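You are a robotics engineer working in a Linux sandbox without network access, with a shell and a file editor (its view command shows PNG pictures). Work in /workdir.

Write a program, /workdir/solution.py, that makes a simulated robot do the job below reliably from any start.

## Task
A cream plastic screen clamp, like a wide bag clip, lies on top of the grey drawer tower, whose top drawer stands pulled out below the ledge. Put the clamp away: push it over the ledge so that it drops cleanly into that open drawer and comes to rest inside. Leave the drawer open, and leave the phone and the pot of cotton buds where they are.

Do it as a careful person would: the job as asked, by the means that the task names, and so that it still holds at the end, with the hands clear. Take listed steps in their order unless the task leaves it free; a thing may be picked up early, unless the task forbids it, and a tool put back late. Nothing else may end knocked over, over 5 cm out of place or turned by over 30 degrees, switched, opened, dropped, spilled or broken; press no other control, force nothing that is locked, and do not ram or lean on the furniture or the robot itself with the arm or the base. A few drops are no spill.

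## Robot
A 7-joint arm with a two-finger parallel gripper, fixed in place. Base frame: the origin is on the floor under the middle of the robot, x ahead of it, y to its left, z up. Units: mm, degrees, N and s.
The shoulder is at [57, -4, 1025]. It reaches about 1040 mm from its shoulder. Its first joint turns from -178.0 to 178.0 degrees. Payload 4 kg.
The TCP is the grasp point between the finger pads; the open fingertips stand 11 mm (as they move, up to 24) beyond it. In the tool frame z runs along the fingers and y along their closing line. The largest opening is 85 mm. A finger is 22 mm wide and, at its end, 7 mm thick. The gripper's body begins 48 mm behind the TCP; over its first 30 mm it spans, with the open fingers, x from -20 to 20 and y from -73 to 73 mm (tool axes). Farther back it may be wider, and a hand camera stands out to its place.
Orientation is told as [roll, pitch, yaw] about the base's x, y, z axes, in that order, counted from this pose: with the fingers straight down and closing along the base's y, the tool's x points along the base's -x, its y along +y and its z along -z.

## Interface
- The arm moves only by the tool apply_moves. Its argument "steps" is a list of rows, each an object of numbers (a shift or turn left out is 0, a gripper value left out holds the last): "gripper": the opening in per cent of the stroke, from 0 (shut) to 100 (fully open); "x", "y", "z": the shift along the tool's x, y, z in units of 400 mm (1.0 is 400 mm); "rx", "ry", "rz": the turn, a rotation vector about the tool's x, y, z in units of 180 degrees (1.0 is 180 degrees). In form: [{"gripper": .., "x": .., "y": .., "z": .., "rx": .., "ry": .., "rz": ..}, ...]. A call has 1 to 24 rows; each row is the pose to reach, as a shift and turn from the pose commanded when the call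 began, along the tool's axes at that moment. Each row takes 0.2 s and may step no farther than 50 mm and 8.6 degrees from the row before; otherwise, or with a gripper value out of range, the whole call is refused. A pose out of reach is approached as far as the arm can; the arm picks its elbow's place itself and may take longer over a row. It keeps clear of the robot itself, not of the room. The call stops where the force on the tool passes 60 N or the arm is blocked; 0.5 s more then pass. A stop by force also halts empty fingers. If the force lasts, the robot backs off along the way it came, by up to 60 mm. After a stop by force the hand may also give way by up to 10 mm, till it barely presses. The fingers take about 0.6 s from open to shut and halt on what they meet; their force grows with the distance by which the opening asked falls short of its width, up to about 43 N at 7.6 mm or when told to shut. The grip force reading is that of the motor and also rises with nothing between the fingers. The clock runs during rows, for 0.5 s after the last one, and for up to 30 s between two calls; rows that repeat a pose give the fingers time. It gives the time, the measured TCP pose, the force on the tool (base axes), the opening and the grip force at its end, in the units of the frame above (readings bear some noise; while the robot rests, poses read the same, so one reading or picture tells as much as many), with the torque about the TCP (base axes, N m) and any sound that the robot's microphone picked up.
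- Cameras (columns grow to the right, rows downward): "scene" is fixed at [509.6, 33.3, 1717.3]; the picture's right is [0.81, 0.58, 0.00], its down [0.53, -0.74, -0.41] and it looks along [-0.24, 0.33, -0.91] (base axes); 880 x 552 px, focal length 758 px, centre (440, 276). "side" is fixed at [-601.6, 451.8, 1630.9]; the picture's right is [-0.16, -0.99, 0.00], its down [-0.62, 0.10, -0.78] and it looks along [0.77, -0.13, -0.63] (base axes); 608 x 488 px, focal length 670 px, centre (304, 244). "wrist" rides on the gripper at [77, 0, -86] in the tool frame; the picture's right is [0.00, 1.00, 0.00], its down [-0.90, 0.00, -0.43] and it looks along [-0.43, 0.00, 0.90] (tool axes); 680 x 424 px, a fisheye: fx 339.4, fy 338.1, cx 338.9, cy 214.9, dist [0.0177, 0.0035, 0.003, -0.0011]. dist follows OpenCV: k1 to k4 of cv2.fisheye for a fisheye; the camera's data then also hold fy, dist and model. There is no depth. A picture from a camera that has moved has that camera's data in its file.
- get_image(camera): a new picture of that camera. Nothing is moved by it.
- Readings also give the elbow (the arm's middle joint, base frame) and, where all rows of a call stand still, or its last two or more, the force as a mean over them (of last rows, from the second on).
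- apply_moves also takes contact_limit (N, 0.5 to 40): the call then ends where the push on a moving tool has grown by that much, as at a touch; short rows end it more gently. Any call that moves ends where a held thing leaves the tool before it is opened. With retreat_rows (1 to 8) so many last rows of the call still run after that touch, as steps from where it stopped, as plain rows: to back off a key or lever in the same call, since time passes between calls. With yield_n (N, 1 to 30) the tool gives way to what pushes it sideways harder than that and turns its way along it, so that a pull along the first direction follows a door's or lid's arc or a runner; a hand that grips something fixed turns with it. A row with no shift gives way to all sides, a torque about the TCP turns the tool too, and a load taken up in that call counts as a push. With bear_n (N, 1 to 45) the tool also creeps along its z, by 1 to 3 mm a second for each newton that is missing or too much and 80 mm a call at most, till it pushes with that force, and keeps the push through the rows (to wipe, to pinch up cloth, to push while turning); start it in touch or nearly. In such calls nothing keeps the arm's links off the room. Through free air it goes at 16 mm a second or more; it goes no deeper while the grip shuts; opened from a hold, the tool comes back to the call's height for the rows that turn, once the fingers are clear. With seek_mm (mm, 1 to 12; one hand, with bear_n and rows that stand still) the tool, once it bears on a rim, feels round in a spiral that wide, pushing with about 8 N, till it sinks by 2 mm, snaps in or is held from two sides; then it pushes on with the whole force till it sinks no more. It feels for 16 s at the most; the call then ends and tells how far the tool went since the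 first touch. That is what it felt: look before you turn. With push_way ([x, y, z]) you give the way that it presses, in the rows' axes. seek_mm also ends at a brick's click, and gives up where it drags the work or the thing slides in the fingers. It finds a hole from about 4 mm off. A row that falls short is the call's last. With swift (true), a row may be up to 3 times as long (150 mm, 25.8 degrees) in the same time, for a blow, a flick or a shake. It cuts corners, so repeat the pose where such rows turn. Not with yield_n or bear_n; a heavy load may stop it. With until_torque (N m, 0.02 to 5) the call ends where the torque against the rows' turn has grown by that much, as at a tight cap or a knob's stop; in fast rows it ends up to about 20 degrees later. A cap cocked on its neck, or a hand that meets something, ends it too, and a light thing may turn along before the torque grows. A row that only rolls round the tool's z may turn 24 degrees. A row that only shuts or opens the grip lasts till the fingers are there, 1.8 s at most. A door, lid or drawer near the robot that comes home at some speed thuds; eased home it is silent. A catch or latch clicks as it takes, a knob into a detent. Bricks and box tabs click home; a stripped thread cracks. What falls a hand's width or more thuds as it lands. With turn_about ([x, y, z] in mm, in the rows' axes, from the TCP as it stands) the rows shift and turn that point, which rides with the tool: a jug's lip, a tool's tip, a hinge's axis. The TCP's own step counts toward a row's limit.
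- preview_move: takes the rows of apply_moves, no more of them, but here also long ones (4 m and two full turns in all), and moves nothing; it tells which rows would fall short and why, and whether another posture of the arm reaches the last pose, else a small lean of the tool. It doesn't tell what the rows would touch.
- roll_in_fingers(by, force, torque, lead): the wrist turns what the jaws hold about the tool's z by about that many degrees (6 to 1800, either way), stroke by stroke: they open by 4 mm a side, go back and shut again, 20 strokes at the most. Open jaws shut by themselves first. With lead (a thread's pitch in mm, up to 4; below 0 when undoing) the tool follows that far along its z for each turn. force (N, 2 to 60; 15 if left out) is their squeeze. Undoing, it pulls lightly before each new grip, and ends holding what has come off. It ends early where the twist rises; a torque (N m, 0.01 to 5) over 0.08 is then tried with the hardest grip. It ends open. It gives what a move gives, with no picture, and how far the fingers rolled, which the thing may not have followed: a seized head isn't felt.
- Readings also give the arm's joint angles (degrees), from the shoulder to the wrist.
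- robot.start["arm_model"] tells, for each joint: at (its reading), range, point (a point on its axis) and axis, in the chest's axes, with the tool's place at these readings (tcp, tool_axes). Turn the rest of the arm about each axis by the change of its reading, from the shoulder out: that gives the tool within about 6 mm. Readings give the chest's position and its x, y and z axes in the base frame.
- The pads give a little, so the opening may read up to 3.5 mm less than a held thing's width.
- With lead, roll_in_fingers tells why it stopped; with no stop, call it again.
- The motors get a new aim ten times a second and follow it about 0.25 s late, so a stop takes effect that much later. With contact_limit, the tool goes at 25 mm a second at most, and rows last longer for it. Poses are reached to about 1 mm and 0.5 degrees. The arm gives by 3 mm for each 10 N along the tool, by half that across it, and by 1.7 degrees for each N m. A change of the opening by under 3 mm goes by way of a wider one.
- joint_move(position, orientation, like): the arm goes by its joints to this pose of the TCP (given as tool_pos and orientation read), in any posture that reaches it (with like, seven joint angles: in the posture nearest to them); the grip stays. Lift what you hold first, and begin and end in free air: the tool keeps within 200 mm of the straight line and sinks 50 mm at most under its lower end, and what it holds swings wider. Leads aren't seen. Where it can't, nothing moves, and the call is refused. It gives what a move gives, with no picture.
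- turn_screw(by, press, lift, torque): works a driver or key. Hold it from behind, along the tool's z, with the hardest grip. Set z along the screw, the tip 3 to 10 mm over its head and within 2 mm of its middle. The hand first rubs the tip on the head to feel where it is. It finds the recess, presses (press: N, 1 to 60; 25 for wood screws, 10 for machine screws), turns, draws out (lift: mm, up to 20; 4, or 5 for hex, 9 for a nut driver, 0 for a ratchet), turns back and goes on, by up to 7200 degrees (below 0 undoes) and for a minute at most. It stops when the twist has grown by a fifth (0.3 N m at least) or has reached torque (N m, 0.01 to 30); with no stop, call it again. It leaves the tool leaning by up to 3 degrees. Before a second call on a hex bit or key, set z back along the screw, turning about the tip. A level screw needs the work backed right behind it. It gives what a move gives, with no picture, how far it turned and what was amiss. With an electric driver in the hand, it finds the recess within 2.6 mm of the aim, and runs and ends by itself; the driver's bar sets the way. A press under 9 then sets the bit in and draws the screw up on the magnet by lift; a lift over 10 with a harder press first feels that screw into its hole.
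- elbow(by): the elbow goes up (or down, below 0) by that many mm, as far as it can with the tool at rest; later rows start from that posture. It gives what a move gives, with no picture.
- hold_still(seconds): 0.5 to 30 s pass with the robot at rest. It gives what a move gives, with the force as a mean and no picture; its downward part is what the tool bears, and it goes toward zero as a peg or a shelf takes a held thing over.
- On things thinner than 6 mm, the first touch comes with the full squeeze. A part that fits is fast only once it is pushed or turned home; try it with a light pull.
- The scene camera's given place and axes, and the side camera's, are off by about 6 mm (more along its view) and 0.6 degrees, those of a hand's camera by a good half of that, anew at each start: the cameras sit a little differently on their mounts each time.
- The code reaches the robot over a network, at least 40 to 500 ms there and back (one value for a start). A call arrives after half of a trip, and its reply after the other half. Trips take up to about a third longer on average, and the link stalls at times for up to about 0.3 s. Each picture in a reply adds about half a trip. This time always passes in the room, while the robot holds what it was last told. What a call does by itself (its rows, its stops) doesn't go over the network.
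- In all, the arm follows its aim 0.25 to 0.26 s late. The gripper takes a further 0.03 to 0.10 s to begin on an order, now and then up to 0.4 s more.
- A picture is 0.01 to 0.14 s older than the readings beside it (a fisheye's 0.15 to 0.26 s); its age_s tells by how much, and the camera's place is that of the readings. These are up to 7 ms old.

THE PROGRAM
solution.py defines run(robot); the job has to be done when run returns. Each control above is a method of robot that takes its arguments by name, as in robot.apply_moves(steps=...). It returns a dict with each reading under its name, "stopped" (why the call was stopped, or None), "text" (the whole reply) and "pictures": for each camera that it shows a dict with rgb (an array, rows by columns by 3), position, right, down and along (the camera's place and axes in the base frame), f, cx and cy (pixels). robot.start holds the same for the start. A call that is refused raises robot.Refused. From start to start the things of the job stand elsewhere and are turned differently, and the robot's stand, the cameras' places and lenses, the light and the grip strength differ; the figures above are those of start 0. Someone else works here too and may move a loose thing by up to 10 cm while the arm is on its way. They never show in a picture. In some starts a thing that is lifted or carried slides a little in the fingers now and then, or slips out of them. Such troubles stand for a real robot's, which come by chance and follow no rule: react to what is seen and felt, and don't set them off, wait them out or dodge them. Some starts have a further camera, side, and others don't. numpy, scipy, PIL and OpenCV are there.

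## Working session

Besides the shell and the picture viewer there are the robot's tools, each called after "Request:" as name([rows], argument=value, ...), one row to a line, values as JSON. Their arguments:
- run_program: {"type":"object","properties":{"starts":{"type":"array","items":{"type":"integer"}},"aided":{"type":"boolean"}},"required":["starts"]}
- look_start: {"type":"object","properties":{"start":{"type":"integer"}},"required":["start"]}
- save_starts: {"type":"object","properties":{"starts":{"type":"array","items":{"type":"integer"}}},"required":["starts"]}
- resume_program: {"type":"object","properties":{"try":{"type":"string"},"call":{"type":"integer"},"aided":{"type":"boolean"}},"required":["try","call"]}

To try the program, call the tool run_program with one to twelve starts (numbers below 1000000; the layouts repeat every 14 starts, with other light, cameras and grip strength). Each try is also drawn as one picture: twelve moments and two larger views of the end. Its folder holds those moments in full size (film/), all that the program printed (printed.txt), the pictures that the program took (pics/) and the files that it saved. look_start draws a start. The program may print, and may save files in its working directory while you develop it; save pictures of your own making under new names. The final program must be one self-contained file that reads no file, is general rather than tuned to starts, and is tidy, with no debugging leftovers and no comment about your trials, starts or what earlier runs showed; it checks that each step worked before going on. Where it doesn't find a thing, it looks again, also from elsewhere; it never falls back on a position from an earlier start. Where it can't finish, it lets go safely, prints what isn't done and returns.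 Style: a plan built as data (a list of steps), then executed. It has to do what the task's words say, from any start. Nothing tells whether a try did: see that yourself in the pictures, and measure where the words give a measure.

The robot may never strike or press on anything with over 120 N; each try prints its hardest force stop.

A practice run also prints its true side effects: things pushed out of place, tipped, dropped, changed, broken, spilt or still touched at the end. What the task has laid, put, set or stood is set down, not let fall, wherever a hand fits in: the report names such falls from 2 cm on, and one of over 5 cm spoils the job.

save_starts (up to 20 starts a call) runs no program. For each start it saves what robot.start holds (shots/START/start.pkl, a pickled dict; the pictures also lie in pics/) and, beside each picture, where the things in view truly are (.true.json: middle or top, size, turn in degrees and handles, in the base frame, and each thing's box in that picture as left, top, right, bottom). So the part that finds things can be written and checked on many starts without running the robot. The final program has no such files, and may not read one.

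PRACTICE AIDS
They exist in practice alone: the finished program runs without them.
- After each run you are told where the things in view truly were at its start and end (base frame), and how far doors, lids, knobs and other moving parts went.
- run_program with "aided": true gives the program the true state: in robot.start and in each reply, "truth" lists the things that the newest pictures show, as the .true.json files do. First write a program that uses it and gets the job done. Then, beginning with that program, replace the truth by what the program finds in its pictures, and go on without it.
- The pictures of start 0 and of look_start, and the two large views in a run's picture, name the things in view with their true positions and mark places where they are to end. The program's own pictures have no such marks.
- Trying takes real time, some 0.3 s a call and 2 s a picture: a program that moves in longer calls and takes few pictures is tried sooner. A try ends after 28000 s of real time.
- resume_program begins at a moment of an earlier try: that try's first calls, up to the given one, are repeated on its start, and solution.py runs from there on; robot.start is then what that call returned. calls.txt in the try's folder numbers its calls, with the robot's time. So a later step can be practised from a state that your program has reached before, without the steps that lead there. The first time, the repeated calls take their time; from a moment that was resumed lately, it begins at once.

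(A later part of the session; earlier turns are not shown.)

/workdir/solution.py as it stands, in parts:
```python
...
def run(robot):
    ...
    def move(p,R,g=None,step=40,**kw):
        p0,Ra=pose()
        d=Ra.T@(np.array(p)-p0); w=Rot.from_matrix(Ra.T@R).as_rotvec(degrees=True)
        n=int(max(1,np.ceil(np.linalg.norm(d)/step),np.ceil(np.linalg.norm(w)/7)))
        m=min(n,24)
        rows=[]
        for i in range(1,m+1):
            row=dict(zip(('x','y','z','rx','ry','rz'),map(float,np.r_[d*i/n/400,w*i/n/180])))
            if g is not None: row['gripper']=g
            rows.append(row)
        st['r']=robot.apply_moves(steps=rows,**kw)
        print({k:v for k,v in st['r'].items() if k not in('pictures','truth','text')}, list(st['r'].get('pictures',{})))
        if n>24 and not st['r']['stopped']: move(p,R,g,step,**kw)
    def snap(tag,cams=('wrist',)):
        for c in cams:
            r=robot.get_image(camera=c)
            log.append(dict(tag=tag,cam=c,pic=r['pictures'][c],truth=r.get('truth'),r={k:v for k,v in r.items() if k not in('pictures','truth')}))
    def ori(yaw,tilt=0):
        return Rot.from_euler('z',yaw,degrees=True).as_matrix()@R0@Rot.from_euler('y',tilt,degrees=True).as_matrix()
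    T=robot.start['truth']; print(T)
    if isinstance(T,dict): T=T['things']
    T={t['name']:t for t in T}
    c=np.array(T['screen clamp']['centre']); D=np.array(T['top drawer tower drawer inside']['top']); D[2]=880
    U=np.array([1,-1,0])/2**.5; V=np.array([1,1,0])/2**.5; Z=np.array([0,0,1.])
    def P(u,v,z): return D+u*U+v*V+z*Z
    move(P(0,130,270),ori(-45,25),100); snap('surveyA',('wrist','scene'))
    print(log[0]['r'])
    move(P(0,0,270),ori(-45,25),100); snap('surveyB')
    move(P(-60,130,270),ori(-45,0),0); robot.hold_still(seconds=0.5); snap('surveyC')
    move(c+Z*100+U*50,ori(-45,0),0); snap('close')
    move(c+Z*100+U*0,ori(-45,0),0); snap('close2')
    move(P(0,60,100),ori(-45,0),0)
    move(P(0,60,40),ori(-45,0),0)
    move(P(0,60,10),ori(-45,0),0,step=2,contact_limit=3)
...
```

View /tmp/a.png

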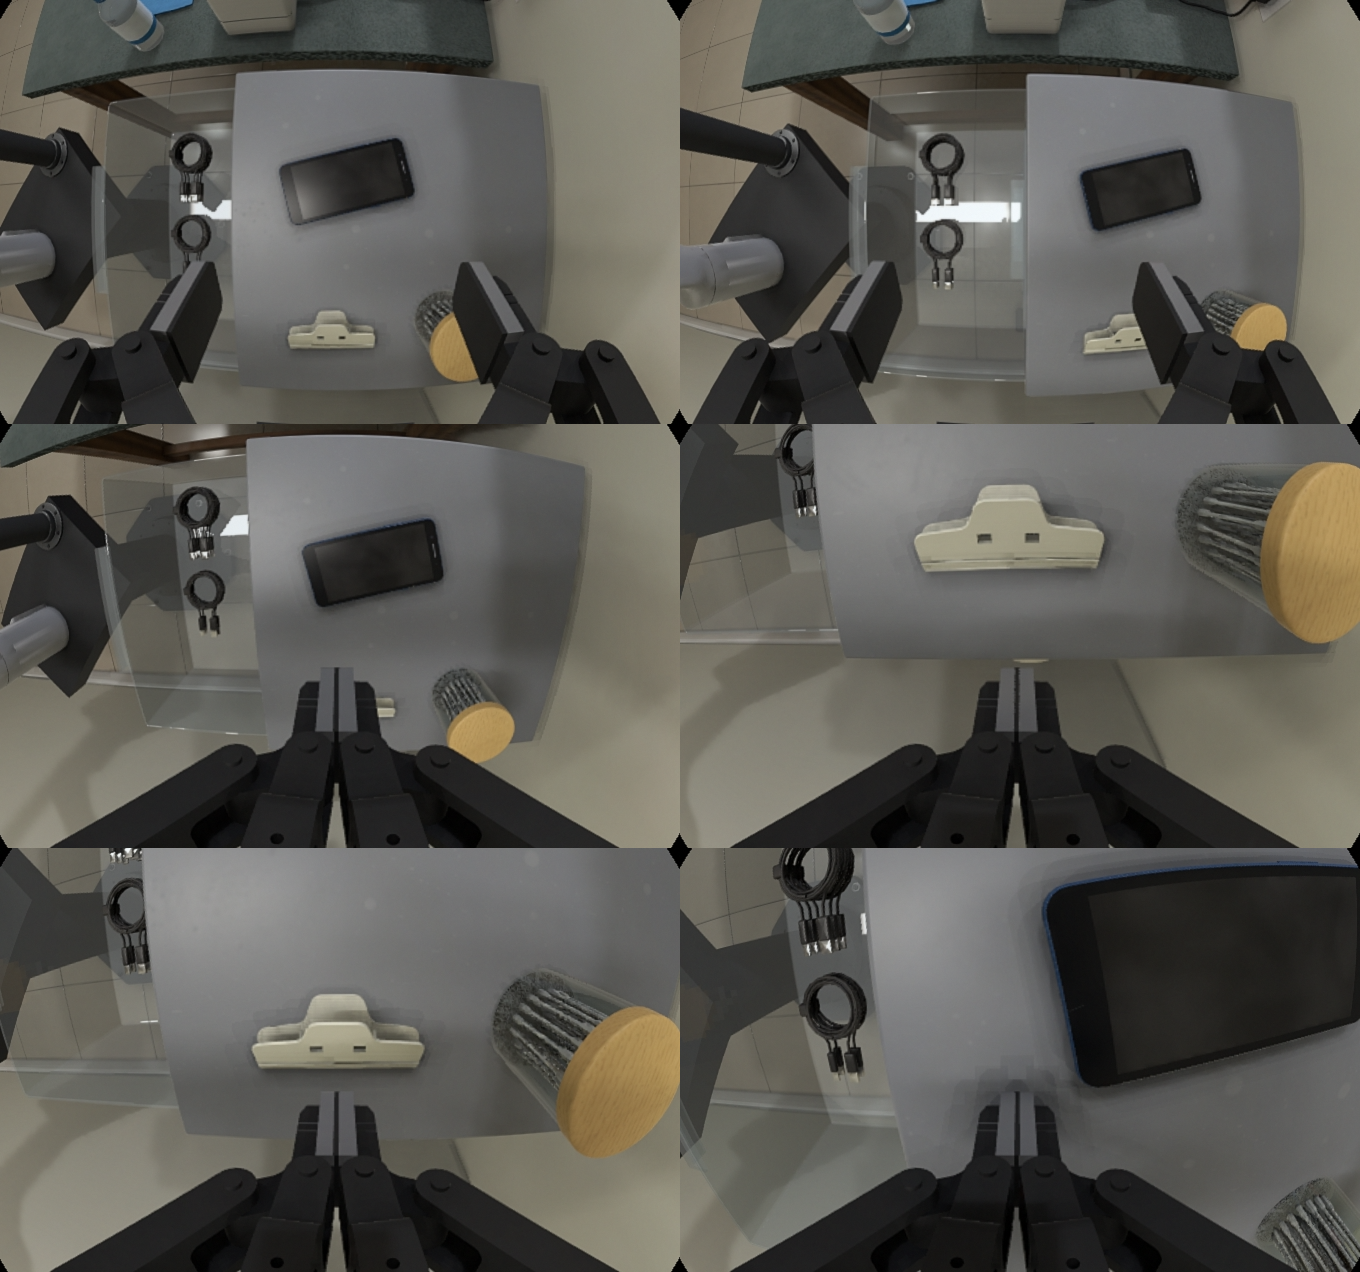

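View /tmp/b.png

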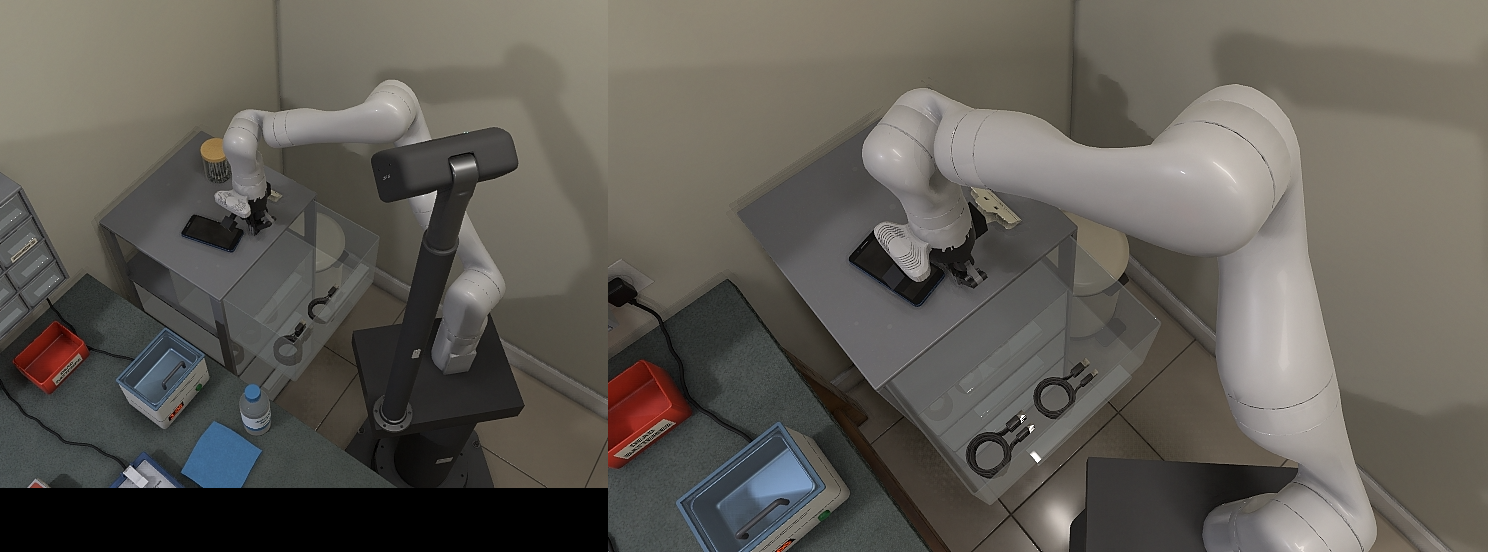

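```bash
cd /workdir; python3 - <<'EOF'
s=open('solution.py').read()
i=s.index("    move(P(0,130,270)")
s=s[:i]+'''    def rep(tag):
        r=st['r']; print(tag,r['tool_pos'],r['orientation'],r['joint angles'],r['elbow'],r['stopped'],[v for k,v in r.items() if 'reach' in k])
    move(P(0,0,270),ori(-45,25),100); rep('A'); snap('surveyA',('wrist','scene'))
    move(P(0,120,250),ori(-45,25),100); rep('B'); snap('surveyB')
    move(c+Z*130+U*40,ori(-45,0),0); rep('C'); snap('close')
    if robot.start['tool_pos'][1]>150 and abs(c[0]-517)<2 and abs(c[1]-388)<2:
        move(c+Z*60+U*77,ori(-45,0),0); snap('shape0')
        move(c+Z*60+U*30-V*60,ori(-45,0),0); snap('shape1')
        move(c+Z*130-V*130,ori(-45,0),0)
        move(c+Z*30-V*120+U*50,ori(-45,0),0); snap('shape2')
        move(c+Z*130-V*130,ori(-45,0),0)
        move(c+Z*130-V*130,ori(45,0),0)
        move(c+Z*30-V*90,ori(45,0),0); snap('shape3')
        move(c+Z*130-V*130,ori(45,0),0)
    move(P(0,-90,200),ori(-45,25),100); rep('D'); snap('drawer')
    pickle.dump(log,open('log.pkl','wb'))
'''
s=s.replace("        print({k:v for k,v in st['r'].items() if k not in('pictures','truth','text')}, list(st['r'].get('pictures',{})))\n","").replace("; print(T)","")
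open('solution.py','w').write(s)
EOF
```

```text
(no output)
```

Request:
run_program(starts=[17,2,5,0,8], aided=true)

```text
start 17: the program ran to its end; ended at 22 s after 21 calls; force stops 0; side effects: none; picture: runs/003_start17/film.png
truly, at the start (base frame, mm): screen clamp middle [517.0, 388.0, 887.0], turned 46.0 degrees; top drawer tower drawer inside top [350.0, 378.0, 665.0], turned -45.0 degrees; phone middle [408.0, 521.0, 884.0], turned -31.0 degrees; clamp jaw middle [521.0, 383.0, 894.0], turned to -19.0 degrees (shut 0.0, open 20.0); bottle cap middle [-35.0, 474.0, 923.0], turned -45.0 degrees; top drawer tower drawer middle [346.0, 375.0, 729.0], slid to 200.0 (shut 0.0, open 304.0); cotton bud pot middle [601.0, 488.0, 927.0], turned -45.0 degrees; coiled cable middle [179.0, 363.0, 700.0], turned -44.0 degrees; bath lid middle [73.0, 659.0, 877.0], turned to -0.0 degrees (shut 0.0, open 100.0); water bottle middle [-35.0, 474.0, 844.0], turned -45.0 degrees; coiled cable middle [179.0, 363.0, 686.0], turned -44.0 degrees; coiled cable middle [280.0, 259.0, 686.0], turned -47.0 degrees; start key middle [57.0, 593.0, 787.0], slid to -0.0 (shut 0.0, open 2.0); coiled cable middle [179.0, 363.0, 672.0], turned -44.0 degrees; coiled cable middle [280.0, 259.0, 672.0], turned -47.0 degrees; ultrasonic bath middle [74.0, 661.0, 816.0], turned -45.0 degrees
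truly, at the end (base frame, mm): screen clamp middle [517.0, 388.0, 887.0], turned 46.0 degrees; top drawer tower drawer inside top [350.0, 378.0, 665.0], turned -45.0 degrees; clamp jaw middle [521.0, 383.0, 894.0], turned to -19.0 degrees (shut 0.0, open 20.0); phone middle [408.0, 521.0, 884.0], turned -31.0 degrees; top drawer tower drawer middle [346.0, 375.0, 729.0], slid to 200.0 (shut 0.0, open 304.0); cotton bud pot middle [601.0, 488.0, 927.0], turned -45.0 degrees; bottle cap middle [-35.0, 474.0, 923.0], turned -45.0 degrees; coiled cable middle [280.0, 259.0, 686.0], turned -47.0 degrees; coiled cable middle [179.0, 363.0, 700.0], turned -44.0 degrees; coiled cable middle [280.0, 259.0, 672.0], turned -47.0 degrees; coiled cable middle [179.0, 363.0, 686.0], turned -44.0 degrees; coiled cable middle [179.0, 363.0, 672.0], turned -44.0 degrees; water bottle middle [-35.0, 474.0, 844.0], turned -45.0 degrees
truly, parts that move: clamp jaw turns from 0 (shut) to 20 (open) degrees: -19 at the start, -19 to -19 on the way, -19 at the end; top drawer tower drawer slides from 0 (shut) to 304 (open) mm: 200 at the start, 200 to 200 on the way, 200 at the end; bath lid turns from 0 (shut) to 100 (open) degrees: -0 at the start, -0 to -0 on the way, -0 at the end; start key slides from 0 (shut) to 2 (open) mm: -0 at the start, -0 to -0 on the way, -0 at the end; power key slides from 0 (shut) to 1 (open) mm: -0 at the start, -0 to -0 on the way, -0 at the end; second drawer tower drawer slides from 0 (shut) to 304 (open) mm: 0 at the start, 0 to 0 on the way, 0 at the end
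A [350.1, 378.1, 1149.9] [-0.2, 25.2, -45.1] [41.8, 22.9, 9.0, 64.1, -28.4, 97.9, 98.7] [186.0, 106.1, 1413.9] None []
B [435.1, 461.9, 1130.6] [0.1, 25.0, -44.8] [40.8, 43.9, 9.8, 30.7, -33.0, 108.0, 91.8] [288.9, 188.7, 1327.5] None []
C [544.4, 359.7, 1017.1] [0.1, -0.1, -45.0] [43.6, 43.6, 18.3, 48.0, -12.5, 89.8, 105.0] [277.8, 196.0, 1330.3] None []
D [286.9, 314.0, 1078.4] [-0.2, 24.8, -45.2] [13.4, 13.5, -27.0, 92.0, -19.0, 79.0, 99.1] [153.1, 13.8, 1434.4] None []

start 2: the program ran to its end; ended at 7 s after 9 calls; force stops 0; side effects: none; picture: runs/003_start2/film.png
truly, at the start (base frame, mm): screen clamp middle [537.0, 373.0, 887.0], turned 21.0 degrees; top drawer tower drawer inside top [385.0, 343.0, 665.0], turned -45.0 degrees
truly, at the end (base frame, mm): screen clamp middle [537.0, 373.0, 887.0], turned 21.0 degrees; top drawer tower drawer inside top [385.0, 343.0, 665.0], turned -45.0 degrees; clamp jaw middle [540.0, 367.0, 894.0], turned to -19.0 degrees (shut 0.0, open 20.0); phone middle [454.0, 550.0, 884.0], turned -31.0 degrees; top drawer tower drawer middle [382.0, 339.0, 729.0], slid to 200.0 (shut 0.0, open 304.0); bottle cap middle [0.0, 438.0, 923.0], turned -45.0 degrees; cotton bud pot middle [636.0, 453.0, 927.0], turned -45.0 degrees; coiled cable middle [315.0, 224.0, 686.0], turned -46.0 degrees; coiled cable middle [214.0, 327.0, 700.0], turned -44.0 degrees; coiled cable middle [315.0, 224.0, 672.0], turned -46.0 degrees; coiled cable middle [214.0, 327.0, 686.0], turned -44.0 degrees; coiled cable middle [214.0, 327.0, 672.0], turned -44.0 degrees; water bottle middle [0.0, 438.0, 844.0], turned -45.0 degrees
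truly, parts that move: clamp jaw turns from 0 (shut) to 20 (open) degrees: -19 at the start, -19 to -19 on the way, -19 at the end; top drawer tower drawer slides from 0 (shut) to 304 (open) mm: 200 at the start, 200 to 200 on the way, 200 at the end
A [385.4, 343.4, 1150.2] [-0.1, 24.9, -45.2] [175.5, -37.3, 107.0, 63.0, 11.7, 96.1, 75.0] [309.1, -5.9, 1364.2] None []
B [390.8, 348.3, 1148.9] [0.1, 24.9, -45.1] [175.3, -44.7, 92.8, 61.8, 23.6, 98.8, 66.3] [354.7, -11.7, 1330.7] None ['row 1 (row 1: joint 1 at its end (1 is at the shoulder); short by 23.0 mm and 0.0 degrees)']
C [394.3, 347.7, 1147.6] [0.1, 24.9, -45.1] [175.5, -46.3, 90.2, 61.4, 26.1, 99.6, 65.0] [358.2, -10.4, 1321.4] None ['row 1 (row 1: joint 1 at its end (1 is at the shoulder); short by 33.0 mm and 4.0 degrees)']
D [320.4, 278.4, 1078.9] [0.2, 24.6, -45.0] [154.6, -44.7, 80.0, 92.8, 22.6, 82.9, 61.6] [327.3, -114.0, 1328.2] None []

start 5: the program ran to its end; ended at 13 s after 9 calls; force stops 0; side effects: none; picture: runs/003_start5/film.png
truly, at the start (base frame, mm): screen clamp middle [621.0, 344.0, 887.0], turned -134.0 degrees; top drawer tower drawer inside top [420.0, 378.0, 665.0], turned -45.0 degrees
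truly, at the end (base frame, mm): screen clamp middle [621.0, 344.0, 887.0], turned -134.0 degrees; top drawer tower drawer inside top [420.0, 378.0, 665.0], turned -45.0 degrees; phone middle [449.0, 492.0, 884.0], turned -31.0 degrees; clamp jaw middle [616.0, 349.0, 894.0], turned to -19.0 degrees (shut 0.0, open 20.0); top drawer tower drawer middle [417.0, 375.0, 729.0], slid to 200.0 (shut 0.0, open 304.0); bottle cap middle [35.0, 474.0, 923.0], turned -45.0 degrees; cotton bud pot middle [672.0, 488.0, 927.0], turned -45.0 degrees; coiled cable middle [351.0, 259.0, 686.0], turned -46.0 degrees; coiled cable middle [249.0, 363.0, 700.0], turned -44.0 degrees; coiled cable middle [351.0, 259.0, 672.0], turned -46.0 degrees; coiled cable middle [249.0, 363.0, 686.0], turned -44.0 degrees; coiled cable middle [249.0, 363.0, 672.0], turned -44.0 degrees; water bottle middle [35.0, 474.0, 844.0], turned -45.0 degrees
truly, parts that move: clamp jaw turns from 0 (shut) to 20 (open) degrees: -19 at the start, -19 to -19 on the way, -19 at the end; top drawer tower drawer slides from 0 (shut) to 304 (open) mm: 200 at the start, 200 to 200 on the way, 200 at the end
A [415.2, 360.7, 1149.8] [3.8, 25.4, -42.8] [176.8, -46.2, 93.0, 58.4, 26.0, 98.1, 69.5] [359.3, -6.6, 1320.7] None []
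B [415.5, 359.6, 1150.3] [4.0, 25.4, -42.7] [176.5, -46.1, 93.0, 58.7, 25.9, 97.8, 69.7] [357.9, -4.0, 1321.0] stopped in row 4: the arm was blocked; the commanded pose is now the measured one ['row 3 (row 3: joint 6 at its end (1 is at the shoulder); short by 23.0 mm and 1.0 degrees)']
C [415.5, 359.6, 1150.3] [4.0, 25.4, -42.7] [176.5, -46.1, 93.0, 58.7, 25.9, 97.8, 69.7] [357.9, -4.0, 1321.0] None ['row 1 (row 1: joint 1 at its end (1 is at the shoulder); short by 39.0 mm and 4.0 degrees)']
D [354.6, 312.8, 1079.4] [0.3, 25.0, -44.7] [162.8, -45.4, 87.9, 84.3, 23.1, 84.6, 65.0] [344.7, -76.1, 1326.1] None []

start 0: the program ran to its end; ended at 10 s after 9 calls; force stops 0; side effects: none; picture: runs/003_start0/film.png
truly, at the start (base frame, mm): screen clamp middle [468.0, 476.0, 887.0], turned 35.0 degrees; top drawer tower drawer inside top [314.0, 343.0, 665.0], turned -45.0 degrees; cotton bud pot middle [566.0, 453.0, 927.0], turned -45.0 degrees; clamp jaw middle [471.0, 471.0, 894.0], turned to -19.0 degrees (shut 0.0, open 20.0)
truly, at the end (base frame, mm): screen clamp middle [468.0, 476.0, 887.0], turned 35.0 degrees; top drawer tower drawer inside top [314.0, 343.0, 665.0], turned -45.0 degrees; clamp jaw middle [471.0, 471.0, 894.0], turned to -19.0 degrees (shut 0.0, open 20.0); top drawer tower drawer middle [311.0, 339.0, 729.0], slid to 200.0 (shut 0.0, open 304.0); phone middle [341.0, 592.0, 884.0], turned -31.0 degrees; cotton bud pot middle [566.0, 453.0, 927.0], turned -45.0 degrees; bottle cap middle [-71.0, 438.0, 923.0], turned -45.0 degrees; coiled cable middle [245.0, 224.0, 686.0], turned -46.0 degrees; coiled cable middle [143.0, 327.0, 700.0], turned -44.0 degrees; coiled cable middle [245.0, 224.0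, 672.0], turned -46.0 degrees; coiled cable middle [143.0, 327.0, 686.0], turned -44.0 degrees; coiled cable middle [143.0, 327.0, 672.0], turned -44.0 degrees; water bottle middle [-71.0, 438.0, 844.0], turned -45.0 degrees
truly, parts that move: clamp jaw turns from 0 (shut) to 20 (open) degrees: -19 at the start, -19 to -19 on the way, -19 at the end; power key slides from 0 (shut) to 1 (open) mm: -0 at the start, -0 to -0 on the way, -0 at the end; top drawer tower drawer slides from 0 (shut) to 304 (open) mm: 200 at the start, 200 to 200 on the way, 200 at the end
A [313.4, 342.3, 1150.6] [-0.3, 25.0, -44.9] [0.8, 24.1, -56.6, 72.7, -4.8, 89.5, 80.8] [228.3, -6.5, 1409.7] None []
B [399.1, 427.6, 1128.5] [-0.2, 25.1, -45.3] [19.0, 40.6, -49.5, 48.5, 5.4, 95.8, 76.7] [316.2, 81.8, 1349.4] None []
C [498.0, 447.9, 1018.4] [0.3, -0.2, -45.0] [35.6, 51.1, -35.2, 37.8, 27.1, 95.8, 78.6] [329.5, 184.1, 1294.3] None []
D [250.9, 279.8, 1078.8] [0.2, 24.9, -45.0] [-18.0, 11.3, -60.6, 99.4, -15.5, 76.5, 96.6] [130.7, -30.5, 1440.6] None []

start 8: the program ran to its end; ended at 13 s after 9 calls; force stops 0; side effects: none; picture: runs/003_start8/film.png
truly, at the start (base frame, mm): screen clamp middle [462.0, 326.0, 887.0], turned 165.0 degrees; top drawer tower drawer inside top [385.0, 343.0, 665.0], turned -45.0 degrees; bottle cap middle [0.0, 438.0, 923.0], turned -45.0 degrees; water bottle middle [0.0, 438.0, 844.0], turned -45.0 degrees; bath lid middle [108.0, 624.0, 877.0], turned to -0.0 degrees (shut 0.0, open 100.0); start key middle [92.0, 557.0, 787.0], slid to -0.0 (shut 0.0, open 2.0); ultrasonic bath middle [110.0, 626.0, 816.0], turned -45.0 degrees; screen cloth middle [-73.0, 524.0, 763.0], its own corners [[-167.0, 515.0,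 763.0], [-66.0, 436.0, 765.0], [17.0, 533.0, 763.0], [-84.0, 612.0, 763.0]], 100% lying open
truly, at the end (base frame, mm): screen clamp middle [462.0, 326.0, 887.0], turned 165.0 degrees; top drawer tower drawer inside top [385.0, 343.0, 665.0], turned -45.0 degrees; clamp jaw middle [464.0, 333.0, 894.0], turned to -19.0 degrees (shut 0.0, open 20.0); top drawer tower drawer middle [382.0, 339.0, 729.0], slid to 200.0 (shut 0.0, open 304.0); phone middle [427.0, 577.0, 884.0], turned -31.0 degrees; bottle cap middle [0.0, 438.0, 923.0], turned -45.0 degrees; cotton bud pot middle [636.0, 453.0, 927.0], turned -45.0 degrees; coiled cable middle [315.0, 224.0, 686.0], turned -47.0 degrees; coiled cable middle [214.0, 327.0, 700.0], turned -44.0 degrees; coiled cable middle [315.0, 224.0, 672.0], turned -47.0 degrees; coiled cable middle [214.0, 327.0, 686.0], turned -44.0 degrees; coiled cable middle [214.0, 327.0, 672.0], turned -44.0 degrees; water bottle middle [0.0, 438.0, 844.0], turned -45.0 degrees
truly, parts that move: bath lid turns from 0 (shut) to 100 (open) degrees: -0 at the start, -0 to -0 on the way, -0 at the end; start key slides from 0 (shut) to 2 (open) mm: -0 at the start, -0 to -0 on the way, -0 at the end; clamp jaw turns from 0 (shut) to 20 (open) degrees: -19 at the start, -19 to -19 on the way, -19 at the end; top drawer tower drawer slides from 0 (shut) to 304 (open) mm: 200 at the start, 200 to 200 on the way, 200 at the end; power key slides from 0 (shut) to 1 (open) mm: -0 at the start, -0 to -0 on the way, -0 at the end
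A [384.3, 343.7, 1151.9] [0.2, 25.0, -44.9] [43.0, 24.5, 21.3, 62.1, -32.7, 102.9, 107.2] [195.2, 112.7, 1408.5] None []
B [472.7, 425.5, 1129.2] [0.2, 25.0, -44.9] [38.1, 46.3, 20.6, 26.8, -41.7, 113.1, 97.2] [305.8, 186.0, 1316.8] None []
C [488.7, 298.3, 1016.0] [-0.1, 0.1, -45.0] [48.8, 31.5, 25.1, 71.3, -13.0, 80.0, 110.3] [211.8, 163.6, 1382.3] None []
D [320.6, 279.5, 1081.1] [-0.2, 24.8, -45.2] [44.0, 13.0, 20.5, 91.0, -27.5, 87.1, 115.3] [136.8, 66.5, 1433.4] None []
```

```bash
cd /workdir; cat > dev/common.py <<'EOF'
import numpy as np, cv2, pickle
def project(pic,P):
    d=np.asarray(P,float)-pic['position']
    x,y,z=d@pic['right'],d@pic['down'],d@pic['along']
    if pic.get('model')=='fisheye':
        r=np.hypot(x,y)+1e-9; t=np.arctan2(r,z); k=pic['dist']
        s=t*(1+k[0]*t**2+k[1]*t**4+k[2]*t**6+k[3]*t**8)/r
        return pic['f']*x*s+pic['cx'],pic['fy']*y*s+pic['cy']
    return pic['f']*x/z+pic['cx'],pic['f']*y/z+pic['cy']
def rect(pic,o,ex,ey,w,h,res):
    a,b=np.meshgrid(np.arange(-w/2,w/2,res),np.arange(h/2,-h/2,-res))
    u,v=project(pic,o+a[...,None]*ex+b[...,None]*ey)
    return cv2.remap(pic['rgb'],u.astype('f4'),v.astype('f4'),cv2.INTER_CUBIC)
EOF
python3 - <<'EOF'
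import sys; sys.path.insert(0,'dev')
from common import *
L=pickle.load(open('runs/003_start17/log.pkl','rb'))
L={l['tag']:l['pic'] for l in L if l['cam']=='wrist'}
c=np.array([517,388,880.]); a=np.radians(46); ex=np.array([np.cos(a),np.sin(a),0]); ey=np.array([-ex[1],ex[0],0]); Z=np.array([0,0,1.])
def grid(im,w,h,res):
    im=im.copy()
    for x in range(-60,61,10): 
        for y in range(-40,41,10): cv2.circle(im,(int((x+w/2)/res),int((h/2-y)/res)),2 if x==0 or y==0 else 1,(255,0,0),-1)
    return im
T=[]
for t in ['shape0','shape1','shape2','shape3']:
    p=L[t]; print(t,(p['position']-c)@ex,(p['position']-c)@ey,p['position'][2]-880)
    T.append(grid(rect(p,c,ex,ey,140,90,.2),140,90,.2))
cv2.imwrite('/tmp/a.png',np.vstack([np.hstack(T[:2]),np.hstack(T[2:])])[...,::-1])
EOF
```

```text
shape0 0.2679907762317221 -0.8533351884544713 153.20000000000005
shape1 -57.86643690207383 47.68621897632803 155.70000000000005
shape2 -119.25684977765704 27.187750570970948 123.70000000000005
shape3 -167.0577135222722 3.2696104829805046 123.60000000000002
```

View /tmp/a.png

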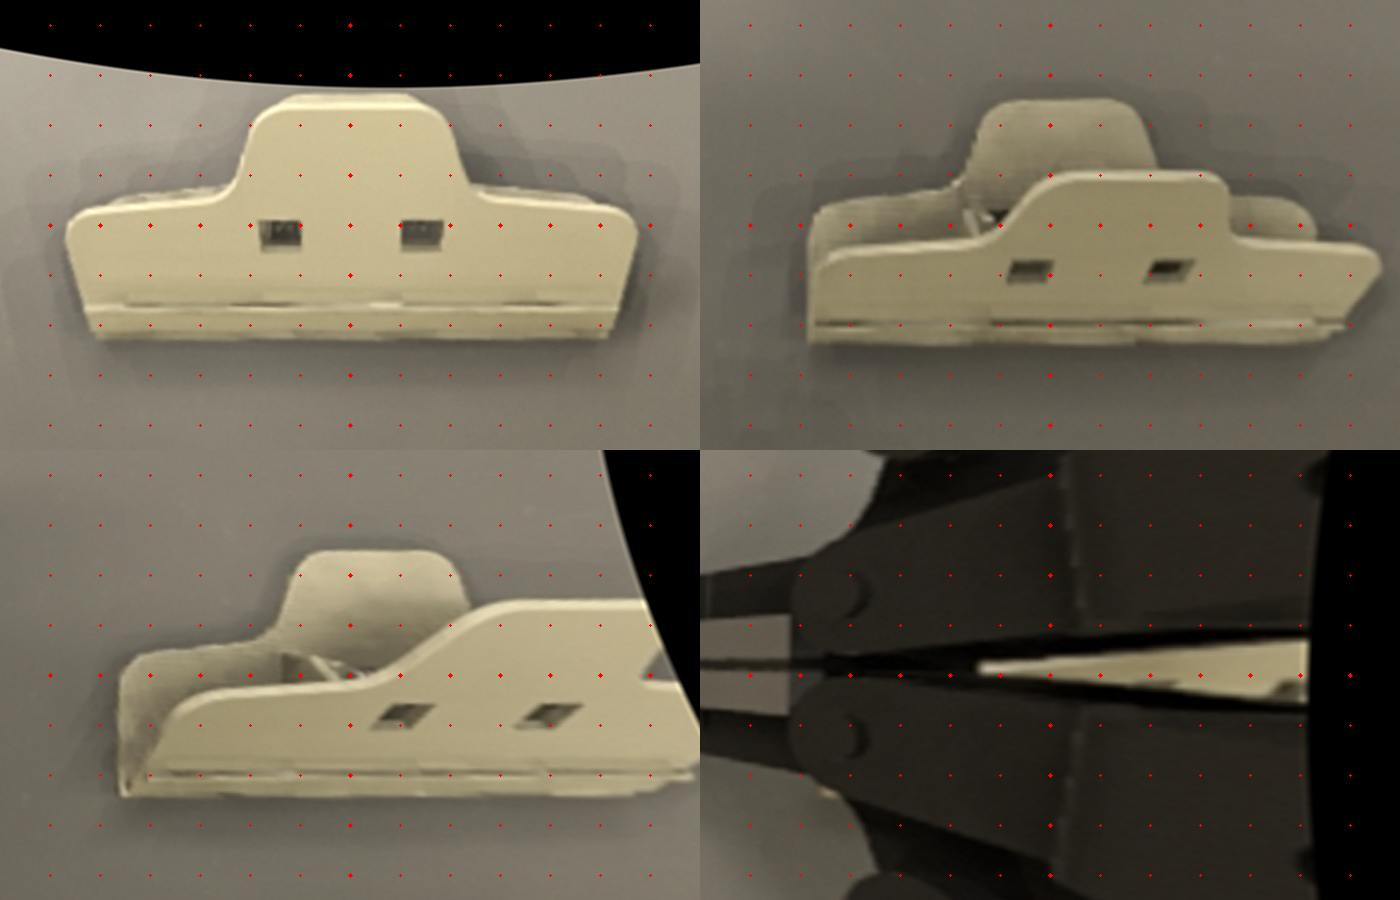

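```bash
cd /workdir; python3 - <<'EOF'
import sys; sys.path.insert(0,'dev')
from common import *
U=np.array([1,-1,0])/2**.5; V=np.array([1,1,0])/2**.5
rows=[]
for s in [17,0,8]:
    L=pickle.load(open(f'runs/003_start{s}/log.pkl','rb'))
    D=[t for t in L[0]['truth'] if 'inside' in t['name']][0]['top']; D=np.array([D[0],D[1],880.])
    L={l['tag']:l['pic'] for l in L if l['cam']=='wrist'}
    T=[]
    for t in ['surveyA','surveyB']:
        im=rect(L[t],D+V*100,V,-U,720,480,1.6)
        f=np.log(cv2.GaussianBlur(im.astype('f4'),(0,0),0.8)+5)
        Y=(f[...,0]+f[...,1])/2-f[...,2]
        Y=Y-np.median(Y[100:200,180:380])
        if t=='surveyA':
            im=im.copy()
            for v in (0,400,-200):
                for u in (-195,0,195): cv2.circle(im,(int((v-100+360)/1.6),int((u+240)/1.6)),2,(255,0,0),-1)
        T.append(im)
    T.append(np.repeat(np.clip(Y*500+80,0,255).astype('u1')[...,None],3,2))
    rows.append(np.hstack(T))
cv2.imwrite('/tmp/a.png',np.vstack(rows)[...,::-1])
EOF
```

```text
(no output)
```

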